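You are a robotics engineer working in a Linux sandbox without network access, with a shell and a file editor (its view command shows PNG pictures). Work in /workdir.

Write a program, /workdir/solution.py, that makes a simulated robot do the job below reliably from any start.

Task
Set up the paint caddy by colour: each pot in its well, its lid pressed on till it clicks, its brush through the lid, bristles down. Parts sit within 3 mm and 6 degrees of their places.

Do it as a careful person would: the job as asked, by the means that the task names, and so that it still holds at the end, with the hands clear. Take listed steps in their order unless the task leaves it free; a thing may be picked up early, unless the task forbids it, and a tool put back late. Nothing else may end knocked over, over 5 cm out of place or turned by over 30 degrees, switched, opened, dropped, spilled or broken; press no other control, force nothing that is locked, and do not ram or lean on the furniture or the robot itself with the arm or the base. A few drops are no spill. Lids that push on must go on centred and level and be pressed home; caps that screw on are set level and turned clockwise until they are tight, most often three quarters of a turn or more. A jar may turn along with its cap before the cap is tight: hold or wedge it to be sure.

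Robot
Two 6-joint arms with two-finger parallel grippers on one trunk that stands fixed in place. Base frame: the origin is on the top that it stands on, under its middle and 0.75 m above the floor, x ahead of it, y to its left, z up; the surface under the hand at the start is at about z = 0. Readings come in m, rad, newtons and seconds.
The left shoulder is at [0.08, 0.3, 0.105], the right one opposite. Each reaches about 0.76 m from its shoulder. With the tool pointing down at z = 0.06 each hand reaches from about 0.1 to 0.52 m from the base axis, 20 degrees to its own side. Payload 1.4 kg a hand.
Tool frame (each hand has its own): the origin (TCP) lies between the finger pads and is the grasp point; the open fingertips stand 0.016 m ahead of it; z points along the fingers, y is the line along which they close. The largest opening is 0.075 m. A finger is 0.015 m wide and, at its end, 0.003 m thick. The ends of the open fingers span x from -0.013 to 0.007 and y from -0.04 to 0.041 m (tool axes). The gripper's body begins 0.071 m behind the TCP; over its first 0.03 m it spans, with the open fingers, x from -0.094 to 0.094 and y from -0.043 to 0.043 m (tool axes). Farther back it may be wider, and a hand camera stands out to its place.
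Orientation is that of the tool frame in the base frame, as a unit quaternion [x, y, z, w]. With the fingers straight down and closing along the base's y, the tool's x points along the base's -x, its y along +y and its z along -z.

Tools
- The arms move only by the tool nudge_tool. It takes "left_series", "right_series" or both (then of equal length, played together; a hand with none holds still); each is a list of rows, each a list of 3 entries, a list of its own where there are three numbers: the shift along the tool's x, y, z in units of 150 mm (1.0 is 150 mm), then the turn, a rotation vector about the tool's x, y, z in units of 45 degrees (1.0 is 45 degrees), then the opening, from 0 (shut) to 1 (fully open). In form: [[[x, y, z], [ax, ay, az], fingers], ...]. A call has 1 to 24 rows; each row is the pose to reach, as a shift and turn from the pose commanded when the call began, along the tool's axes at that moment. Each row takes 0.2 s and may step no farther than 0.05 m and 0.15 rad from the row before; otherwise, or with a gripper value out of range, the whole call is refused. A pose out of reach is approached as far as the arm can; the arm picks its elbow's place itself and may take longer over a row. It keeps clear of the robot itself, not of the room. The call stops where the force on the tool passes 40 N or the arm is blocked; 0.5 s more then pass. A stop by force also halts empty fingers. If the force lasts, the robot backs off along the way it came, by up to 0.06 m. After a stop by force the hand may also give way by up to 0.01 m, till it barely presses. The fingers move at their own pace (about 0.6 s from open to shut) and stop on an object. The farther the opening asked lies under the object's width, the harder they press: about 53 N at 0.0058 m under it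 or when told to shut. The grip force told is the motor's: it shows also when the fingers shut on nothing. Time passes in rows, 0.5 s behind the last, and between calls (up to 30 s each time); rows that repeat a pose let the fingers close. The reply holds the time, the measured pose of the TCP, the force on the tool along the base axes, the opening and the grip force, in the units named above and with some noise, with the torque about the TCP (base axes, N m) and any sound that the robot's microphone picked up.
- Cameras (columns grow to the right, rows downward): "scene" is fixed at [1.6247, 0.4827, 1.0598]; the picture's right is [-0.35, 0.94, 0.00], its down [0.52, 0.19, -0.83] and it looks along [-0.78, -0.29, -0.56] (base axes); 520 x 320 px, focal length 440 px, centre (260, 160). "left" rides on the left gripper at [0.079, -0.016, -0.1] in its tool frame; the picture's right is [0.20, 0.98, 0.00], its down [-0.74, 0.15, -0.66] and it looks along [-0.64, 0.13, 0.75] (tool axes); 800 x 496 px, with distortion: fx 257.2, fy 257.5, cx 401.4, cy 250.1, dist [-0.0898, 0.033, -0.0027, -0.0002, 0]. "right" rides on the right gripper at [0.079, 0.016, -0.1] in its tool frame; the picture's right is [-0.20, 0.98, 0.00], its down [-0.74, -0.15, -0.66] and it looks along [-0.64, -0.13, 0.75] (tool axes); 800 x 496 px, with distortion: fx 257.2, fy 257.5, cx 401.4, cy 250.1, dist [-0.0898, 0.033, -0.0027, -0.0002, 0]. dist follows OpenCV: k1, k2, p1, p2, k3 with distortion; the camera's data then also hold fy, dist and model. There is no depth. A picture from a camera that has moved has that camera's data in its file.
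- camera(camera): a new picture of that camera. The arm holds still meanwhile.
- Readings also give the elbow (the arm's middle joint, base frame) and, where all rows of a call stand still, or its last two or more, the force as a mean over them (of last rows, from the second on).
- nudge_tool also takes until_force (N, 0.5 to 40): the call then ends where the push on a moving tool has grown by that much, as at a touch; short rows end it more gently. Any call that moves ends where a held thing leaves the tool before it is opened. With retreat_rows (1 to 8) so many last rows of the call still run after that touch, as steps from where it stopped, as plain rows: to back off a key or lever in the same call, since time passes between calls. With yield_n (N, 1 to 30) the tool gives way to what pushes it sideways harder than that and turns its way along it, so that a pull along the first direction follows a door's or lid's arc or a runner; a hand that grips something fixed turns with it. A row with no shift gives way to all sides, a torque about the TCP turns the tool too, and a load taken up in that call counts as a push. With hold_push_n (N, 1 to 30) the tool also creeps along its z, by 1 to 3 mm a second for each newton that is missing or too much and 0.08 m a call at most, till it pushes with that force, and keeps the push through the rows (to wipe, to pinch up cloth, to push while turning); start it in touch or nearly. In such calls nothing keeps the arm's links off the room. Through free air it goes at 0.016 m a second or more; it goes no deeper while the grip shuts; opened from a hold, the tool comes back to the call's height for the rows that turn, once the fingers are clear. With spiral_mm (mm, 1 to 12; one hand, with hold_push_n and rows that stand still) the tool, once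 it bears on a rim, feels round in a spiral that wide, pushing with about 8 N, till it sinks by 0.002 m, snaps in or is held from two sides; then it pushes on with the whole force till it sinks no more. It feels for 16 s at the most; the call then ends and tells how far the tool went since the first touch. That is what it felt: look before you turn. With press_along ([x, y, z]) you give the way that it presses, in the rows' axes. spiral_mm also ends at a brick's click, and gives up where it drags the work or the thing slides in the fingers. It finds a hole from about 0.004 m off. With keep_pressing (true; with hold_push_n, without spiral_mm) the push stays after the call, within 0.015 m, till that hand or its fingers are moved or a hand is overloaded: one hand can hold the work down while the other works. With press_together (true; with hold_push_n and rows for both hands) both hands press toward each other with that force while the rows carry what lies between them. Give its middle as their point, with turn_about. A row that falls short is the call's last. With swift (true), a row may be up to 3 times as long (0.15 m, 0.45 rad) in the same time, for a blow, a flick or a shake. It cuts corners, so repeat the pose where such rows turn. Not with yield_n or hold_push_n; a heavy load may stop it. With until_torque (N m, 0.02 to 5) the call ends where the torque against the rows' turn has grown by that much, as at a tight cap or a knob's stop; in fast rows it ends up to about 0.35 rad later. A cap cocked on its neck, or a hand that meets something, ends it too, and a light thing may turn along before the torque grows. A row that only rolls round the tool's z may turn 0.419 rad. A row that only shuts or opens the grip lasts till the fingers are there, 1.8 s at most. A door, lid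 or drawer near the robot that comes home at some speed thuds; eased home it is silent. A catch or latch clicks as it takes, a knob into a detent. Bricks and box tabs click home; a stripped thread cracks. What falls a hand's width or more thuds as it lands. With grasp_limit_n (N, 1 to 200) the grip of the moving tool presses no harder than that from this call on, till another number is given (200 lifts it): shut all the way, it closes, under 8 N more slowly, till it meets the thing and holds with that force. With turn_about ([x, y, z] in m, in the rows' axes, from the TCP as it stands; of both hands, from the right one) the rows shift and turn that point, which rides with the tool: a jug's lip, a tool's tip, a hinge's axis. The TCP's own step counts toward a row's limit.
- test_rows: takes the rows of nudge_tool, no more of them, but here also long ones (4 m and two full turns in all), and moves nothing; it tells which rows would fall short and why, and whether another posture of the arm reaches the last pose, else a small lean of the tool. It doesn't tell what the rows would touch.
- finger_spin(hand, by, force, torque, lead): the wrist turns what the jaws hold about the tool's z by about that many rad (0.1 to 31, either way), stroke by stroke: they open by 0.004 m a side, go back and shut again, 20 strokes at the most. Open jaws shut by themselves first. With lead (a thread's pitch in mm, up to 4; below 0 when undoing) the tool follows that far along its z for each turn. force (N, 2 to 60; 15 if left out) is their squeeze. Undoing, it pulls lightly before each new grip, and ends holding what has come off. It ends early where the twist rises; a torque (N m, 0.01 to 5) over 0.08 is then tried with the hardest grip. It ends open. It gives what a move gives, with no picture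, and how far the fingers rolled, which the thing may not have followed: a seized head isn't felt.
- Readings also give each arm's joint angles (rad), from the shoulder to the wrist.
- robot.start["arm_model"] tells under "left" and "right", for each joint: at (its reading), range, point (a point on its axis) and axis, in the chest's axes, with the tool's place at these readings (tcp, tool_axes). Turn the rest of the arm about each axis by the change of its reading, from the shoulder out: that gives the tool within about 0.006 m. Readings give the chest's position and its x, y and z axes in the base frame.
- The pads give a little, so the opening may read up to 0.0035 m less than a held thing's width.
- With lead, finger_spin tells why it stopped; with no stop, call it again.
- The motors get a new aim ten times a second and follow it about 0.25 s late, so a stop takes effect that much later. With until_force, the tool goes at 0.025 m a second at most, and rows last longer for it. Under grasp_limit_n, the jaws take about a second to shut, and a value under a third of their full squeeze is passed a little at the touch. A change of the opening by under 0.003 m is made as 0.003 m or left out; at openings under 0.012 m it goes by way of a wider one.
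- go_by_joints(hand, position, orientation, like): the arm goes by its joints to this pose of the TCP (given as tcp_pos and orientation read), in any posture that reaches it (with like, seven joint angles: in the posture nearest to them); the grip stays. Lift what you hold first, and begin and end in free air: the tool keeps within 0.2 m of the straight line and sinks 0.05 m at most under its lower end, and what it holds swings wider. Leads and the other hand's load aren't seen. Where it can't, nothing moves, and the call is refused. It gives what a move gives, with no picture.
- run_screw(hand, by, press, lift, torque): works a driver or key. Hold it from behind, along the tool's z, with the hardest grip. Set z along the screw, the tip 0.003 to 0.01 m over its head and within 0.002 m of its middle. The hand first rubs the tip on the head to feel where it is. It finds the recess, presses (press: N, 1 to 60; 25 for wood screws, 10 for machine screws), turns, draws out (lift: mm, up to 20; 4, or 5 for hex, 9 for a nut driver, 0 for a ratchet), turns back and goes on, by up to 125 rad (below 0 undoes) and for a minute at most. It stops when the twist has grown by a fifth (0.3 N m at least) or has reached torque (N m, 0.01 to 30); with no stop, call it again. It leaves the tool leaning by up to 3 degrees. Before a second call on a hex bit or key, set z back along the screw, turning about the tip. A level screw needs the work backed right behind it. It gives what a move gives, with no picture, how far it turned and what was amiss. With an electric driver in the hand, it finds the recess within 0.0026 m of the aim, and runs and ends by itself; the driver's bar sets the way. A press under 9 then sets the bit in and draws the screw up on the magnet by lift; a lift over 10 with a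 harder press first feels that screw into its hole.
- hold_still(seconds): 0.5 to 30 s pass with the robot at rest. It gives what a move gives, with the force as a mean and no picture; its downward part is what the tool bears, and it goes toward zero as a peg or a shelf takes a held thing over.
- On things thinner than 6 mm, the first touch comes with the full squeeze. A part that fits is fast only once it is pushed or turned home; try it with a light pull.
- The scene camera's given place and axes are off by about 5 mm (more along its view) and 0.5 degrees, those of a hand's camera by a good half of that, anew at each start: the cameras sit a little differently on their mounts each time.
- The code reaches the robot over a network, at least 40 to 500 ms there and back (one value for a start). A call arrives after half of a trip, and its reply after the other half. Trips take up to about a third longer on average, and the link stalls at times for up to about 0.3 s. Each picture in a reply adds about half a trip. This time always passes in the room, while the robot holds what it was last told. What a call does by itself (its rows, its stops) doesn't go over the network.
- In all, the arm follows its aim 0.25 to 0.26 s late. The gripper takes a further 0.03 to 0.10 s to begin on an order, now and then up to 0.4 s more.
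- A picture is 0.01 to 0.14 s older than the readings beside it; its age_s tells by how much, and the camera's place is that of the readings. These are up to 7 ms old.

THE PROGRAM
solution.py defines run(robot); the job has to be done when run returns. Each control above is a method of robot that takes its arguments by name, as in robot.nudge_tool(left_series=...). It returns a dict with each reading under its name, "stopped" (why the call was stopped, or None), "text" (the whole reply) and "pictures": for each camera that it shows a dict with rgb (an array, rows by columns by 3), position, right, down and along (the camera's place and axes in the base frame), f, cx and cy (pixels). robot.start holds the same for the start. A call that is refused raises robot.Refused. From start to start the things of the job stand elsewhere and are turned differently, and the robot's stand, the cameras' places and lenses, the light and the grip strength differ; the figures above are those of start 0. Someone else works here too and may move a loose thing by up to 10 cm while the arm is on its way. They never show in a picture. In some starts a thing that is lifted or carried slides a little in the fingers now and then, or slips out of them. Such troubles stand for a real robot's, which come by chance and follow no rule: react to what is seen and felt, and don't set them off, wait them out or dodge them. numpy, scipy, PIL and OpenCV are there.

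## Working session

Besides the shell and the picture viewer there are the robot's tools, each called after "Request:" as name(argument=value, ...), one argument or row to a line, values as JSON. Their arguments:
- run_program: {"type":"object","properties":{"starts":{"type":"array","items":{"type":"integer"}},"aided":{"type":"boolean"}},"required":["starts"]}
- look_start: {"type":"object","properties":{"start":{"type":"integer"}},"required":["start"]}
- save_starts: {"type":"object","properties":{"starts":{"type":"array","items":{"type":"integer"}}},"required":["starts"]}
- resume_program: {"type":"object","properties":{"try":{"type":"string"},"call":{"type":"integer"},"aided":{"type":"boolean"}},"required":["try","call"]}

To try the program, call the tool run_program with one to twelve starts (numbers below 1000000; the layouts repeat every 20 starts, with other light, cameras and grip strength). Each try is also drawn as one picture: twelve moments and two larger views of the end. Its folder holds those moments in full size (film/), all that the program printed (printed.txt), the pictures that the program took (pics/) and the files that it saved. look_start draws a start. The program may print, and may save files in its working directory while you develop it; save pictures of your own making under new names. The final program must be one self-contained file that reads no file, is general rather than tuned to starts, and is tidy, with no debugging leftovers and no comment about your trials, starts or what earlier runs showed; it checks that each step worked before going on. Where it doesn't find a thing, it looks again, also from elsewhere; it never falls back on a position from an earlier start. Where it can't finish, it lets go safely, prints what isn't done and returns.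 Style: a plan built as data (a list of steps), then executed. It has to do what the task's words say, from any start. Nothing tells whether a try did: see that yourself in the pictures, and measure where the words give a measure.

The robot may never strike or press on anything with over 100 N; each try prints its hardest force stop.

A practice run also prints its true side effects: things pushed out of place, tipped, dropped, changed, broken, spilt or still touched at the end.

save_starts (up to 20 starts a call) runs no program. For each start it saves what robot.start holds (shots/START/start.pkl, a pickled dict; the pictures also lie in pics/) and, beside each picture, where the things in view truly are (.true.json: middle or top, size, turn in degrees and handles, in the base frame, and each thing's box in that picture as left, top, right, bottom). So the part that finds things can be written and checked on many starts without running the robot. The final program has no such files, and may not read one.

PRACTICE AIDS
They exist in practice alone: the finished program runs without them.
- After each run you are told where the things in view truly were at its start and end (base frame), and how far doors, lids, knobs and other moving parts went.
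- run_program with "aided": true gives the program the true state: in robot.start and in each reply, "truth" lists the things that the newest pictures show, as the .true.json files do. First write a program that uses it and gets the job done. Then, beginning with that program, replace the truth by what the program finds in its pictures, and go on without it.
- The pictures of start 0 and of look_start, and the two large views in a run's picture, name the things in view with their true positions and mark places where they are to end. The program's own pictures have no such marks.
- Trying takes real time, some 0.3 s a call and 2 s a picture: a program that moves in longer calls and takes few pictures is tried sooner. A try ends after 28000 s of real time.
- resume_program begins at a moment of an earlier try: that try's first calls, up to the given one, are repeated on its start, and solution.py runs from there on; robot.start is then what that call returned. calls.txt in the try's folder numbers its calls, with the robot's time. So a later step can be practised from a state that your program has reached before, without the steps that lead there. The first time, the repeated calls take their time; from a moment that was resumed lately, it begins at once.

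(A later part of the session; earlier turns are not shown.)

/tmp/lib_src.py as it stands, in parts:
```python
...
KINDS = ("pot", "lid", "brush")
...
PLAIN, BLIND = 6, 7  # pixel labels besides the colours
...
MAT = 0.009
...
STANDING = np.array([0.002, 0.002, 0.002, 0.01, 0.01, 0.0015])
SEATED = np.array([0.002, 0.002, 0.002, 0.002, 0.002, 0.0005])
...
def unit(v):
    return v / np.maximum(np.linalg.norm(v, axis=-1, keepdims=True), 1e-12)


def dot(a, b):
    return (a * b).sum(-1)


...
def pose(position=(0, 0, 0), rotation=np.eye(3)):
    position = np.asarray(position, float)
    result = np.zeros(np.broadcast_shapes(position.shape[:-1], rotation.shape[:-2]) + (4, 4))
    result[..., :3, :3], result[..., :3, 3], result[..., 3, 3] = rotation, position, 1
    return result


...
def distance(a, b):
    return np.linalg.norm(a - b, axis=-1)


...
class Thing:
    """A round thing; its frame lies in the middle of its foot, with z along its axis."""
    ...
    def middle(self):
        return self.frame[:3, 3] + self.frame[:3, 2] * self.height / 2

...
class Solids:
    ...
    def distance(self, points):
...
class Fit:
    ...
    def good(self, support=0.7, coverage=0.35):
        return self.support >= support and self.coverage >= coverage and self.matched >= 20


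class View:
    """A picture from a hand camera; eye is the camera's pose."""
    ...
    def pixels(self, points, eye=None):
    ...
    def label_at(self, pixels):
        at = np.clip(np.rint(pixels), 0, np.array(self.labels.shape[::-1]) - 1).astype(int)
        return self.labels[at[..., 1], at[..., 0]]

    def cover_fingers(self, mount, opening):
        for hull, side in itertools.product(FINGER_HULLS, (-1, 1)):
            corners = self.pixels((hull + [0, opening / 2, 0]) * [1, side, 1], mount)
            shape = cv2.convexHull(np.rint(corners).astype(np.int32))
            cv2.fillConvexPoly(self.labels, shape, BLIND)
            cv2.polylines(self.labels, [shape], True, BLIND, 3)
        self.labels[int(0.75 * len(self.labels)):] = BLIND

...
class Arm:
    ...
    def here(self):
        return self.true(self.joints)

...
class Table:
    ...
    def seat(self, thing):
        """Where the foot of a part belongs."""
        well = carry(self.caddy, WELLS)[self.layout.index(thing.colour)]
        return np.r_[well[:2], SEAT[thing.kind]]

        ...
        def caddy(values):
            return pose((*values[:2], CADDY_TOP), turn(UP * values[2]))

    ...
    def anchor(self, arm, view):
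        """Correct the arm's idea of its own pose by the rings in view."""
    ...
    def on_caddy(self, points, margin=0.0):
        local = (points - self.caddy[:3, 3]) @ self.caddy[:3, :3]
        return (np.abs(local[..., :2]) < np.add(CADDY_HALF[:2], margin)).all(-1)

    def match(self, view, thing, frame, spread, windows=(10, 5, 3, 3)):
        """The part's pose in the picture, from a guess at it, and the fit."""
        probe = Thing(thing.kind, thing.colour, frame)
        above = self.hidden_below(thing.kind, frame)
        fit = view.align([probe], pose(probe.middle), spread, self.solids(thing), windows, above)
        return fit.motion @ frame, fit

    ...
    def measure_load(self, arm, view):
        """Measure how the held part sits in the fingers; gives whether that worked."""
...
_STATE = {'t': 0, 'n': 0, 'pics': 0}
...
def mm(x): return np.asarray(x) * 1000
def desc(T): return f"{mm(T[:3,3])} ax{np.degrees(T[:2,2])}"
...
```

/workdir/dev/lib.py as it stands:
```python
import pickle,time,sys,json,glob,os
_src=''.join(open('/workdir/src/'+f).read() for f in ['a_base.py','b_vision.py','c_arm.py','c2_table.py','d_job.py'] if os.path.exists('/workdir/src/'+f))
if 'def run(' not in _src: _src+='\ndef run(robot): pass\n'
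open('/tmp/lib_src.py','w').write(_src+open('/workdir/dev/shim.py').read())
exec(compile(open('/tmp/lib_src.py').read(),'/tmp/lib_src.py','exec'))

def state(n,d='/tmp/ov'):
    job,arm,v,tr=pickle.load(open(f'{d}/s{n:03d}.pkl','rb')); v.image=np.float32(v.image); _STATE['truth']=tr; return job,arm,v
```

```bash
cd /workdir; cat runs/007*/printed.txt | cut -c1-200 | tail -n +221; cat runs/008*/printed.txt | cut -c1-180 | grep -v "step\|sink" | head -60; ls runs/006_start2 runs/006_start4; cat dev/x_lid.py
```

```text
[157 p26 286s] gap 9.4
[158 p27 286s] load orange brush <71 s0.95 c0.65> swell 0.28 slip [  3.5 -16.2  -2.1   0.   -0.7  -0. ]
[158 p27 286s] sight right <76 s1.00 c0.20> off [-1.9  4.3 -5.5  1.4 -1.6 -0.1]
[158 p27 286s] hover [-1.1  3.8 88.7] ax[-1.  -0.6] TRUE mid [429. -72. 184.] tilt 1 mine-true [ 4.4  6.6 -1.5]
[159 p27 288s]    glide [-2.2  2.7 83.5] [ 9.1 -7.8 11.7] [0.1 0.9 2. ]
[160 p27 289s]    step [-1.5 -1.3 66.3] [-8.1  9.3  1.3] [-0.5  0.3  0.5]
[161 p27 290s]    step [ 1.3  0.8 66. ] [-3.4  2.2  0.1] [0.6 0.4 0.5]
[162 p27 291s]    step [-0.1 -0.3 62.2] [-7.5  7.5  1.2] [ 0.8 -1.4 -0.2]
[163 p27 292s]    step [ 1.1  0.4 49. ] [-11.2  13.1   0.5] [2.4 1.3 0.7]
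[164 p27 293s]    step [-0.8 -0.4 36.4] [-16.5  24.1   0.2] [3.2 0.3 1.1]
[165 p27 294s]    step [-0.2 -0.1 29.2] [-15.4  20.5  -0.1] [2.8 2.3 0.7]
[166 p27 295s]    step [-0.5 -0.2 20.1] [-14.7  22.6   2.4] [3.3 3.  2. ]
[167 p27 296s]    step [-0.7 -0.4 12.8] [-18.4  24.1  -1. ] [1.1 1.  1.2]
[168 p27 297s]    step [ 0.  -0.2  4.9] [-17.8  21.8  -0.6] [1.6 0.6 1.3]
[169 p27 298s]    step [-0.5  0.4  0.6] [-15.9  22.3   0. ] [2.  0.7 1.3]
[169 p27 298s] left 0.6
[172 p28 301s] sight right <106 s1.00 c0.28> off [-0.7  6.7 -0.6 -0.3  0.6 -0.6]
[172 p28 301s] placed orange brush [-0.4 -0.6 -1.5] ax[3.6 2.5] <49 s0.75 c0.87> TRUE mid [435. -73.  96.] tilt 4 mine-true [ 0.9  7.6 -1.4]
[172 p28 301s] placed orange brush [5.1 3.5 0.6] ax[-0.   0.1] <50 s0.77 c0.87> TRUE mid [435. -73.  96.] tilt 4 mine-true [ 0.9  7.6 -1.4]
CHECKPOINT 172
[172 p28 301s] choose green brush [ 253.4 -195.6    8.3] ax[0. 0.] right cost 5.2 tilt 30.0 yaw 38.0  [345.4  19.7  19. ]
[172 p28 301s] go right 2 [[430.0, -68.0, 215.0], [249.0, -199.0, 204.0]]
[174 p29 306s] sight right <276 s0.98 c0.73> off [ 3.9  0.3 -3.8  0.9 -0.6  0.4]
[174 p29 306s] pick green brush [ 252.1 -195.7    8.6] ax[ 0. -0.] change [ 0.6  0.2 -0.  -1.2 -0.2  0.3] hand off [-2.7 -9.2 -4.3  5.6  1.7 65.9]
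[175 p29 308s]    glide [ 0.3 -1.3 56. ] [-12.5   8.7  -1.1] [0.7 2.1 2.1]
[176 p29 308s]    step [-0.8  1.1 46.4] [ 5.6 -6.7  2.6] [1.6 0.2 2.2]
[177 p29 309s]    step [-0.6  0.1 42.9] [ 5.2 -4.3  0.3] [1.3 1.2 1.1]
[178 p29 310s]    step [ 0.4 -0.3 30.9] [ 3.5 -2.4 -4.4] [1.4 0.7 0.5]
[179 p29 311s]    step [ 0.1 -0.4 19.4] [ 3.  -2.6 -2.6] [0.9 0.1 2.2]
[180 p29 312s]    step [ 0.7 -0.1  7.2] [ 5.  -6.5 -4. ] [2.  1.1 2.4]
[181 p29 313s]    step [0.9 0.1 0.9] [ 3.7 -4.4 -2.7] [1.6 0.5 1.8]
[182 p29 314s] gap 9.4
[183 p29 316s] gap 9.4
[183 p29 316s] go right 2 [[247.0, -199.0, 213.0], [342.0, 17.0, 237.0]]
[184 p29 320s] gap 9.4
[185 p30 320s] load green brush <74 s0.99 c0.65> swell -0.06 slip [  4.1 -33.6  -2.4  -1.2  -0.6   1.2]
[185 p30 320s] sight right <139 s1.00 c0.36> off [ 1.   2.3 -1.7  0.9  0.4  0.2]
[185 p30 320s] hover [ 4.8  5.  87.4] ax[-1.5 -1.4] TRUE mid [348.  16. 182.] tilt 0 mine-true [ 1.1  7.2 -0.5]
[186 p30 322s]    glide [ 1.9  2.5 79.7] [ 3.2 -8.5  0. ] [0.5 1.1 1. ]
[187 p30 323s]    step [-2.7 -3.6 59.1] [-25.   19.2   0.2] [1.5 2.5 2. ]
[188 p30 324s]    step [-2.  -3.7 59.1] [-25.   19.1   0.2] [-1.4 -1.3 -1.3]
[189 p30 324s]    step [ 1.8  2.6 57.4] [-13.9   8.4   2. ] [0.9 0.6 1. ]
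[190 p30 326s]    step [ 0.2  0.4 41.3] [-25.5  19.1   2. ] [2.8 2.8 1.6]
[191 p30 326s]    step [-0.2  0.2 36.7] [-19.5  14.9   3.2] [0.2 1.6 0.7]
[192 p30 327s]    step [ 0.5 -0.6 27.4] [-21.8  16.5   0.4] [2.  1.8 0.7]
[193 p30 328s]    step [-1.   0.2 18.7] [-25.5  19.1   2. ] [2.4 3.  1.1]
[194 p30 329s]    step [-0.6 -1.1 10.5] [-25.1  19.3   0.2] [2.9 3.6 2.5]
[195 p30 330s]    step [-0.7 -0.6  3.1] [-25.1  19.3   0.2] [1.2 2.7 0.5]
[196 p30 331s]    step [0.5 0.3 1.6] [-21.8  16.5   0.4] [1.  2.5 0.5]
[197 p30 332s]    step [0.5 0.7 0.8] [-21.8  16.6   0.4] [2.3 2.4 2.1]
[197 p30 332s] left 0.8
[200 p31 335s] sight right <173 s1.00 c0.45> off [ 0.8  2.1 -0.4  0.5 -0.4 -0.7]
[200 p31 335s] placed green brush [ 1.9  1.4 -2.6] ax[2.3 2.8] <58 s0.92 c0.84> TRUE mid [347.  15.  96.] tilt 4 mine-true [ 0.1  7.1 -1.2]
[200 p31 335s] placed green brush [4.3 5.4 0.5] ax[-0.   0.1] <60 s0.92 c0.87> TRUE mid [347.  15.  96.] tilt 4 mine-true [ 0.1  7.1 -1.2]
CHECKPOINT 200
[200 p31 335s] go right 2 [[343.0, 19.0, 222.0], [305.0, -414.0, 209.0]]
real 641 cpu 39
along [80.1 59.8  0. ]
--- offset 1.5 0
[101 p21 197s]    glide [ 0.7 -1.3 43.4] [  1.2 -11.1 -11.6] [-0.7  0.2 -0.5]
[102 p21 198s]    turn [-0.2 -1.2 38.2] [ 0.6 -3.3 -0.6] [0.  0.1 0.5]
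left 0.8
[111 p22 206s] load orange lid <43 s1.00 c0.61> swell 0.00 slip [-0.5  5.   0.2  0.   0.  -0. ]
[111 p22 206s] sight right <230 s1.00 c0.60> off [ 1.7  3.5 -2.   0.2 -0.8  0.3]
TRUE mid [433. -75.  45.] tilt 0 mine-true [ 1.8  8.5 -0.5]
--- offset -1.5 0
[112 p22 209s]    glide [-1.7  0.  33.1] [-13.4  17.1   4.9] [0.3 0.5 0.8]
[113 p22 210s]    turn [ 0.2 -0.1 26.4] [-2.8  2.   1.1] [3.3 3.1 1.2]
left 0.9
[121 p23 217s] load orange lid <43 s0.96 c0.64> swell 0.01 slip [ 2.1 -1.1 -0.8  0.  -0.  -0.1]
[121 p23 217s] sight right <219 s1.00 c0.57> off [ 0.7  3.4 -2.6  0.7 -1.8 -0.2]
TRUE mid [433. -75.  45.] tilt 0 mine-true [ 1.8  8.5 -0.5]
--- offset 2.5 0
[122 p23 219s]    glide [-0.2  0.1 43.1] [ 0.  -7.7  0.6] [0.1 0.7 0.7]
left 11.6
[130 p24 226s] load orange lid <43 s0.93 c0.66> swell 0.01 slip [ 3.6  0.  -1.3  0.1 -0.  -0.2]
[130 p24 226s] sight right <219 s1.00 c0.57> off [ 2.7  1.4 -1.3  0.4 -0.9  0.3]
TRUE mid [433. -75.  45.] tilt 0 mine-true [ 1.8  8.5 -0.5]
--- offset -2.5 0
[131 p24 228s]    glide [-1.6  0.2 33.9] [-11.5   7.6  -0.9] [1.9 1.3 1.9]
[132 p24 229s]    turn [-0.8 -0.4 24. ] [-10.8   5.7  -1. ] [2.8 2.4 0.6]
left 1.0
[142 p25 238s] load orange lid <43 s0.96 c0.64> swell 0.00 slip [ 2.7 -0.5 -1.  -0.   0.  -0. ]
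[142 p25 238s] sight right <219 s1.00 c0.57> off [ 1.   3.3  0.9 -0.3 -0.  -0.2]
TRUE mid [433. -76.  45.] tilt 0 mine-true [ 1.8  9.5 -0.5]
--- offset 0 2
[143 p25 240s]    glide [-0.  -2.7 35.4] [-7.1 -0.8  0.1] [1.9 1.4 0.5]
left 12.1
[151 p26 247s] load orange lid <44 s0.96 c0.66> swell -0.00 slip [ 0.9 -1.1 -0.3 -0.   0.   0. ]
[151 p26 247s] sight right <218 s1.00 c0.57> off [ 0.4  1.8  2.4 -0.7  0.9 -0.2]
TRUE mid [433. -76.  45.] tilt 0 mine-true [ 1.8  9.5 -0.5]
--- offset 0 -2
[152 p26 249s]    glide [-1.5  0.9 39.3] [-3.6 -4.7 -1.5] [1.1 0.5 1. ]
left 1.1
[165 p27 262s] load orange lid <42 s0.93 c0.64> swell -0.00 slip [ 1.3 -5.4 -0.5 -0.   0.   0.1]
[165 p27 262s] sight right <217 s1.00 c0.57> off [ 0.7  3.6  1.9 -1.1  0.5  0.1]
TRUE mid [433. -75.  45.] tilt 0 mine-true [ 1.8  8.5 -0.5]
--- offset 3.5 0
[166 p27 264s]    glide [ 0.2 -0.9 43.7] [  3.5 -14.2  -0.2] [1.6 0.  1.5]
[167 p27 264s]    turn [ 0.  -0.2 35.5] [-7.2  3.6 -1.2] [-0.1 -0.8  0.6]
left 11.0
[176 p28 273s] load orange lid <42 s1.00 c0.60> swell -0.01 slip [-4.   4.9  1.4 -0.   0.   0.2]
[176 p28 273s] sight right <228 s1.00 c0.59> off [-0.1 -0.6  0.3 -0.1  0.5  0.4]
TRUE mid [433. -75.  45.] tilt 0 mine-true [ 1.8  8.5 -0.5]
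--- offset -3.5 0
[177 p28 275s]    glide [-2.  -0.2 28.8] [-13.5  20.7   1.7] [3.4 1.8 1.3]
[178 p28 276s]    turn [ 0.2  0.5 24.4] [ 2.1 -3.6  0.9] [0.9 0.7 0.1]
left 0.7
[189 p29 286s] load orange lid <42 s0.93 c0.64> swell 0.00 slip [ 2.6 -5.3 -0.9  0.  -0.1 -0.2]
[189 p29 286s] sight right <219 s1.00 c0.57> off [ 0.9  1.2  0.9 -0.4  0.2 -0.1]
TRUE mid [433. -75.  45.] tilt 0 mine-true [ 1.8  8.5 -0.5]
--- offset 0 3.5
[190 p29 288s]    glide [ 0.4 -1.1 43.2] [  0.1 -11.6   3.7] [ 0.1 -0.4  1. ]
[191 p29 289s]    turn [-0.5 -0.8 36.9] [-0.9 -1.   0.2] [0.5 0.1 2.6]
left 11.7
[198 p30 295s] load orange lid <39 s0.89 c0.63> swell 0.00 slip [-2.2  4.8  0.8  0.   0.1  0.1]
[198 p30 295s] sight right <227 s1.00 c0.59> off [-1.7  2.2 -1.7  0.2 -0.6  0. ]
runs/006_start2:
calls.txt
film
film.png
log.pkl
pics
printed.txt
solution.py

runs/006_start4:
calls.txt
film
film.png
log.pkl
pics
printed.txt
solution.py
def _run(robot):
    job, x = restore(robot); arm, frame = x['arm'], x['frame']; thing = arm.held
    frame[2,3] = SEAT['lid']
    along = unit(-arm.here[:3,0]*(1,1,0)); across = np.cross(UP, along); print('along', along*100)
    top = raised(frame, .055) @ inverse(arm.in_hand)
    point = carry(arm.in_hand, UP[None] * thing.height)[0]
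    for a, c in ((1.5,0),(-1.5,0),(2.5,0),(-2.5,0),(0,2),(0,-2),(3.5,0),(-3.5,0),(0,3.5)):
        f = pose((a*along + c*across)/1000) @ frame
        print('--- offset', a, c)
        left = job.lower(arm, f @ inverse(arm.in_hand), arm.in_hand[:3,3], .0123, .0006, .004)
        print('left %.1f' % mm(left))
        arm.glide(top)
        v = job.look(arm); pot = job.table.parts['pot', thing.colour]
        print(truth(pot))
```

View /workdir/runs/007_start7/film.png

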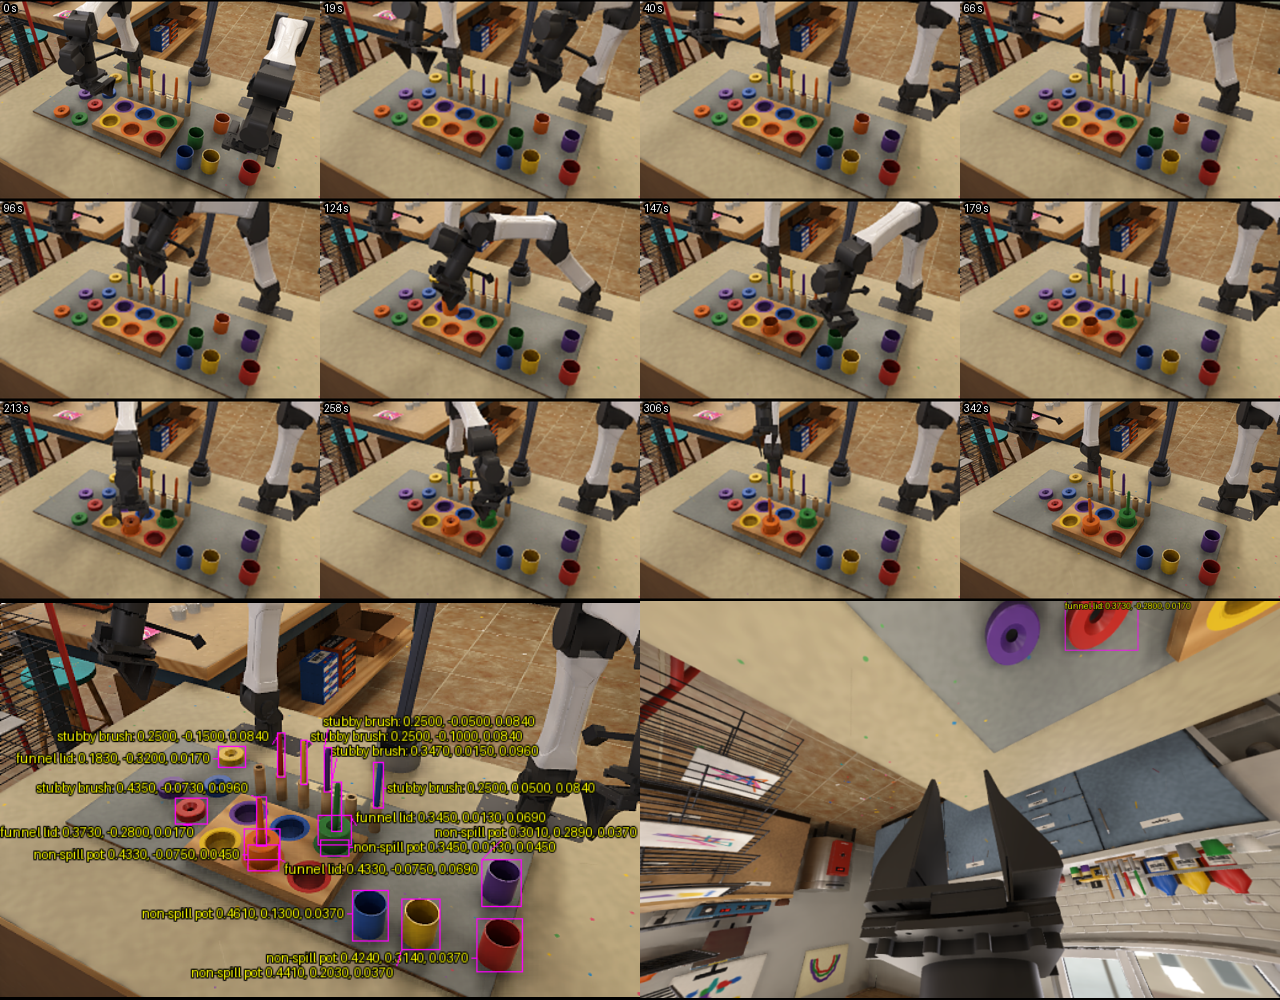

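```bash
cd /workdir; cat > /tmp/t1.py <<'E'
exec(open('/workdir/dev/lib.py').read())
start,log=pickle.load(open('/workdir/runs/007_start7/log.pkl','rb'))
for n,k,r in log[59:63]:
    print(n, {a:b for a,b in r.items() if a not in('text','truth','pictures')} if n=='camera' else list(r.keys()))
n,k,r=log[61]; print(r['pictures'], r['text'][:300])
print(log[0][0],log[0][2]['text'])
for p,kind,col in ((16,'pot','orange'),(19,'pot','green'),(22,'lid','orange'),(25,'lid','green'),(28,'brush','orange'),(31,'brush','green')):
    job,arm,v=state(p); v.cover_fingers(arm.mount,arm.opening)
    import io,contextlib
    with contextlib.redirect_stdout(io.StringIO()): job.table.anchor(arm,v)
    t=job.table.parts[kind,col]; seat=job.table.seat(t)
    sp=SEATED if kind!='brush' else np.array([.1,.1,.002,.002,.002,.002])
    for d in ((0,0,0),(0,0,-.005),(0,0,-.012),(0,0,-.02),(.008,0,0),(0,.008,0)):
        f,fit=job.table.match(v,t,pose(seat+d),sp,(6,3,3)); print(t,mm(d),desc(pose(-seat)@f),fit)
E
python3 /tmp/t1.py
```

```text
nudge_tool ['stopped', 'text', 'time', 'left_tcp_pos', 'left_orientation', 'left_ft_force', 'left_mean force', 'left_torque', 'left_finger_gap', 'left_grasp_force', 'left_joint angles', 'left_elbow', 'right_tcp_pos', 'right_orientation', 'right_ft_force', 'right_mean force', 'right_torque', 'right_finger_gap', 'right_grasp_force', 'right_joint angles', 'right_elbow', "left joints allow a turn about the tool's z of", 'chest position', 'chest axes', 'truth', 'pictures']
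nudge_tool ['stopped', 'text', 'time', 'left_tcp_pos', 'left_orientation', 'left_ft_force', 'left_torque', 'left_finger_gap', 'left_grasp_force', 'left_joint angles', 'left_elbow', 'right_tcp_pos', 'right_orientation', 'right_ft_force', 'right_torque', 'right_finger_gap', 'right_grasp_force', 'right_joint angles', 'right_elbow', "left joints allow a turn about the tool's z of", 'chest position', 'chest axes', 'truth', 'pictures']
camera {'stopped': None, 'taken': ''}
nudge_tool ['stopped', 'text', 'time', 'left_tcp_pos', 'left_orientation', 'left_ft_force', 'left_torque', 'left_finger_gap', 'left_grasp_force', 'left_joint angles', 'left_elbow', 'right_tcp_pos', 'right_orientation', 'right_ft_force', 'right_torque', 'right_finger_gap', 'right_grasp_force', 'right_joint angles', 'right_elbow', "left joints allow a turn about the tool's z of", 'chest position', 'chest axes', 'truth', 'pictures']
{'left': {'position': array([ 0.3, -0. ,  0.2]), 'right': array([ 0.6,  0.8, -0.1]), 'down': array([ 0.3, -0.1,  1. ]), 'along': array([ 0.8, -0.6, -0.3]), 'f': 257.2, 'cx': 401.4, 'cy': 250.1, 'fy': 257.5, 'dist': array([-0.1,  0. , -0. , -0. ,  0. ]), 'model': 'radial', 'age_s': 0.032}} taken
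nudge_tool time: 2.3
left_tcp_pos: [0.3983, 0.2948, 0.2088]
left_orientation: [0.0, 0.976, -0.003, 0.22]
left_ft_force: [2.2, 0.0, 0.0]
left_torque: [-0.01, -0.04, 0.03]
left_finger_gap: 0.075
left_grasp_force: 0.0
left_joint angles: [0.014, 0.056, 0.0, 1.449, 1.194, 1.569, 0.014]
left_elbow: [0.095, 0.3, 0.369]
right_tcp_pos: [0.3878, -0.2202, 0.1225]
right_orientation: [-0.003, 1.0, 0.004, -0.012]
right_ft_force: [0.2, 0.5, -0.3]
right_torque: [-0.01, -0.01, 0.02]
right_finger_gap: 0.075
right_grasp_force: 0.0
right_joint angles: [0.206, 0.447, 0.0, 1.292, 1.426, 1.557, 0.201]
right_elbow: [0.1911, -0.2729, 0.3429]
left joints allow a turn about the tool's z of: [2.094, -2.094]
chest position: [0.0, 0.0001, 0.1052]
chest axes: [[1.0, 0.0, 0.0], [0.0, 1.0, 0.0], [0.0, 0.0, 1.0]]
orange pot [0 0 0] [ 0.   0.4 -0.5] ax[-0.  0.] <31 s0.72 c0.47>
orange pot [ 0.  0. -5.] [ 4.3 -3.2 -4.5] ax[-0.  0.] <31 s0.78 c0.43>
orange pot [  0.   0. -12.] [  0.1   0.3 -11.8] ax[0. 0.] <5 s0.83 c0.07>
orange pot [  0.   0. -20.] [ -0.6  -1.4 -20. ] ax[-0. -0.] <3 s1.00 c0.03>
orange pot [8. 0. 0.] [ 0.9  0.2 -0.8] ax[-0. -0.] <28 s0.70 c0.43>
orange pot [0. 8. 0.] [-0.1  7.5  0. ] ax[-0.  0.] <5 s0.25 c0.22>
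green pot [0 0 0] [-0.3  1.8 -0.5] ax[0. 0.] <34 s0.74 c0.50>
green pot [ 0.  0. -5.] [ 2.7 -1.6 -4.8] ax[0. 0.] <38 s0.83 c0.50>
green pot [  0.   0. -12.] [  1.1   0.5 -11.9] ax[0. 0.] <8 s0.73 c0.12>
green pot [  0.   0. -20.] [  1.2   0.4 -19.9] ax[ 0. -0.] <7 s0.70 c0.11>
green pot [8. 0. 0.] [ 0.4  1.5 -0.8] ax[0. 0.] <37 s0.80 c0.50>
green pot [0. 8. 0.] [-1.   3.4  0.1] ax[0. 0.] <28 s0.67 c0.46>
orange lid [0 0 0] [0.6 0.6 0. ] ax[-0. -0.] <44 s1.00 c0.63>
orange lid [ 0.  0. -5.] [ 4.7  2.8 -4. ] ax[-0. -0.] <39 s0.89 c0.63>
orange lid [  0.   0. -12.] [ -0.5   0.1 -11.9] ax[-0.  0.] <6 s0.75 c0.11>
orange lid [  0.   0. -20.] [ -0.2  -0.4 -19.9] ax[-0.  0.] <2 s0.40 c0.07>
orange lid [8. 0. 0.] [ 1.3  0.9 -0.4] ax[0. 0.] <41 s1.00 c0.59>
orange lid [0. 8. 0.] [ 0.7  0.9 -0.1] ax[-0.  0.] <39 s0.93 c0.60>
green lid [0 0 0] [0.3 1.4 0.1] ax[-0. -0.] <43 s0.93 c0.66>
green lid [ 0.  0. -5.] [ 1.6  6.2 -4. ] ax[-0. -0.] <36 s0.75 c0.69>
green lid [  0.   0. -12.] [  0.5   0.8 -11.9] ax[-0.  0.] <5 s0.45 c0.16>
green lid [  0.   0. -20.] [ -0.3  -0.  -20. ] ax[-0.  0.] <3 s0.50 c0.09>
green lid [8. 0. 0.] [0.4 1.5 0. ] ax[ 0. -0.] <41 s0.95 c0.61>
green lid [0. 8. 0.] [ 0.5  1.9 -0.3] ax[0. 0.] <42 s0.98 c0.61>
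orange brush [0 0 0] [-3.3 -1.9 -0.1] ax[2.7 2.1] <49 s0.75 c0.84>
orange brush [ 0.  0. -5.] [-7.1 -3.6 -3.1] ax[6.1 3.6] <63 s1.00 c0.86>
orange brush [  0.   0. -12.] [-9.6 -4.9 -9.1] ax[8.1 4.5] <40 s1.00 c0.56>
orange brush [  0.   0. -20.] [-10.3  -5.1 -16.6] ax[8.7 4.7] <36 s1.00 c0.54>
orange brush [8. 0. 0.] [ 8.1  2.9 -1. ] ax[-1.4  0.4] <52 s0.78 c0.87>
orange brush [0. 8. 0.] [-0.2  4.4 -0.4] ax[ 1.5 -0.4] <39 s0.66 c0.77>
green brush [0 0 0] [-3.6 -3.1  0. ] ax[2.7 3.3] <57 s0.90 c0.82>
green brush [ 0.  0. -5.] [-6.9 -5.7 -3.5] ax[5.6 5.5] <59 s0.97 c0.84>
green brush [  0.   0. -12.] [ -7.4  -7.2 -10. ] ax[6.1 6.4] <36 s0.97 c0.52>
green brush [  0.   0. -20.] [ -8.3  -7.7 -17.7] ax[6.8 6.7] <30 s0.91 c0.49>
green brush [8. 0. 0.] [11.5 -3.7 -0.2] ax[-3.3  3.5] <44 s0.81 c0.70>
green brush [0. 8. 0.] [ 3.3  2.8 -0.5] ax[0. 1.] <59 s0.91 c0.84>
```

```bash
cd /workdir; cat > /tmp/t2.py <<'E'
exec(open('/workdir/dev/lib.py').read())
import io,contextlib
W=[0]
def edges(self, pixels, normals, colours, window):
        offsets = np.arange(-window - 2, window + 2.01, 0.5)
        line = (pixels[:, None] + offsets[:, None] * normals[:, None]).astype(np.float32)
        values = cv2.remap(self.image, line[..., 0], line[..., 1], cv2.INTER_LINEAR)
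        labels = self.label_at(line)
        own = labels == colours[:, None]
        hue = unit((values * own[..., None]).sum(1, keepdims=True))
        values = values - W[0] * hue * dot(values, hue)[..., None]
        slope = np.linalg.norm(values[:, 6:-2] - values[:, 2:-6], axis=2)
        score = slope * (own[:, :-8] & ~own[:, 8:] & (labels[:, 8:] != BLIND))
        rows, best = np.arange(len(pixels)), np.clip(score.argmax(1), 2, slope.shape[1] - 3)
        best += np.stack([slope[rows, best + k] for k in (-1, 0, 1)]).argmax(0) - 1
        before, peak, after = (slope[rows, best + k] for k in (-1, 0, 1))
        fine = np.clip((after - before) / (2 * np.maximum(2 * peak - before - after, 1e-6)), -1, 1)
        inside, outside = labels[:, len(offsets) // 2 - 5], labels[:, len(offsets) // 2 + 5]
        telling = ((inside == colours) | (inside == PLAIN)) & (outside != colours) & (outside != BLIND)
        return offsets[4:-4][best] + 0.5 * fine, score.max(1) > 2, telling
View.edges=edges
OFF=np.array([.0007,.0074,0])
for w in (0,.5,.7,.85):
  W[0]=w; print('== w',w); E={k:[] for k in ('pot','lid','brush','held','ring')}
  for p in range(13,32):
    job,arm,v=state(p); v.cover_fingers(arm.mount,arm.opening+.002*bool(arm.held)); T=job.table
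    with contextlib.redirect_stdout(io.StringIO()):
        if arm.held: T.measure_load(arm,v)
        ok=T.anchor(arm,v)
    if not ok: continue
    tr=_STATE['truth']; off=T.caddy[:3,3]*(1,1,0)-(.39,-.075,0)
    def err(t,mid):
        c=[x for x in tr if t.kind in x['name']]
        if not c: return None
        e=min((mid-off-x['centre'] for x in c),key=np.linalg.norm)
        return e if np.linalg.norm(e)<.012 else None
    if arm.held:
        t=arm.held; t.frame=arm.here@arm.in_hand; print('  held',t,mm(err(t,t.middle)))
    for t in T.parts.values():
        if t is arm.held or t.frame is None or distance(t.middle,v.eye[:3,3])>.3: continue
        if T.on_caddy(t.middle):
            if t.kind!='pot' or p not in (16,19,17,18): continue
            f,fit=T.match(v,t,pose(T.seat(t)),SEATED,(6,3,3)); e=err(t,Thing(t.kind,frame=f).middle)
            if e is not None: print('  seated',p,t,mm(e),fit)
        else:
            f,fit=T.match(v,t,pose((*t.middle[:2],MAT)),STANDING,(8,4,3))
            e=err(t,Thing(t.kind,frame=f).middle)
            if fit.good(.6,.5) and e is not None: E[t.kind].append(np.r_[mm(e),fit.support*100])
  for k in KINDS: a=np.array(E[k]); print(k,len(a),'mean',a.mean(0),'sd',a.std(0))
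E
python3 /tmp/t2.py
```

```text
== w 0
  held orange pot [ 0.8  0.1 -1. ]
  seated 16 orange pot [-1.   1.1 -0.5] <31 s0.72 c0.47>
  held green pot [-0.5 -1.4 -1.3]
  seated 18 orange pot [-1.   0.7  0. ] <0 s0.00 c0.00>
  seated 19 orange pot [-1.   1.1 -0.3] <40 s0.91 c0.48>
  seated 19 green pot [-0.6  1.1 -0.5] <34 s0.74 c0.50>
  held orange lid [ 1.   0.7 -1. ]
  held green lid [-1.  -1.7  0.3]
  held orange brush [-0.  -0.5 -1.1]
  held green brush [-2.4 -1.8 -0.5]
pot 10 mean [-3.2  0.5 -1.2 92.8] sd [1.4 1.5 0.9 5.9]
lid 1 mean [ 2.8  0.9 -0.1 94.3] sd [0. 0. 0. 0.]
brush 26 mean [-0.4 -1.2 -0.3 90.7] sd [1.6 2.5 0.5 7.4]
== w 0.5
  held orange pot [ 0.8  0.2 -1. ]
  seated 16 orange pot [-0.9  1.  -0.4] <32 s0.74 c0.47>
  held green pot [-0.5 -1.4 -1.3]
  seated 18 orange pot [-1.   0.7  0. ] <0 s0.00 c0.00>
  seated 19 orange pot [-0.8  1.1 -0.2] <42 s0.95 c0.48>
  seated 19 green pot [-0.8  0.8 -0.5] <34 s0.79 c0.47>
  held orange lid [ 0.8  0.7 -0.9]
  held green lid [-1.  -1.3  0.1]
  held orange brush [ 0.1 -0.4 -1. ]
  held green brush [-2.4 -1.8 -0.5]
pot 10 mean [-3.3  0.6 -1.1 94.2] sd [1.5 1.5 1.  6.7]
lid 1 mean [ 2.7  0.8  0.2 98.6] sd [0. 0. 0. 0.]
brush 25 mean [-0.4 -1.5 -0.5 91.2] sd [1.6 2.4 0.6 7.9]
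== w 0.7
  held orange pot [ 0.7  0.3 -1. ]
  seated 16 orange pot [-0.8  1.  -0.4] <31 s0.72 c0.47>
  held green pot [-0.5 -1.3 -1.3]
  seated 18 orange pot [-1.   0.7  0. ] <0 s0.00 c0.00>
  seated 19 orange pot [-0.8  1.  -0.2] <43 s0.98 c0.48>
  seated 19 green pot [-1.3  0.4 -0.3] <35 s0.85 c0.45>
  held orange lid [ 0.8  0.8 -0.8]
  held green lid [-1.  -1.3  0.1]
  held orange brush [ 0.2 -0.3 -0.9]
  held green brush [-2.4 -1.8 -0.6]
pot 10 mean [-3.2  0.5 -1.2 94.9] sd [1.6 1.4 0.9 5.8]
lid 1 mean [ 2.8  0.7  0.4 98.6] sd [0. 0. 0. 0.]
brush 25 mean [-0.4 -1.7 -0.5 90.9] sd [1.7 2.4 0.6 7.3]
== w 0.85
  held orange pot [ 0.7  0.3 -1. ]
  seated 16 orange pot [-0.7  0.9 -0.3] <30 s0.71 c0.46>
  held green pot [-0.6 -1.3 -1.3]
  seated 18 orange pot [-1.   0.7  0. ] <0 s0.00 c0.00>
  seated 19 orange pot [-0.8  1.  -0.2] <43 s0.98 c0.48>
  seated 19 green pot [-1.2  0.2 -0.3] <36 s0.88 c0.45>
  held orange lid [ 0.8  0.9 -0.9]
  held green lid [-1.  -1.2  0. ]
  held orange brush [ 0.2 -0.3 -0.7]
  held green brush [-2.3 -1.8 -0.7]
pot 10 mean [-3.2  0.5 -1.3 95.2] sd [1.6 1.5 0.9 5.2]
lid 1 mean [  2.8   0.5   0.4 100. ] sd [0. 0. 0. 0.]
brush 25 mean [-0.4 -1.9 -0.6 89. ] sd [1.7 2.3 0.6 8.7]
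```

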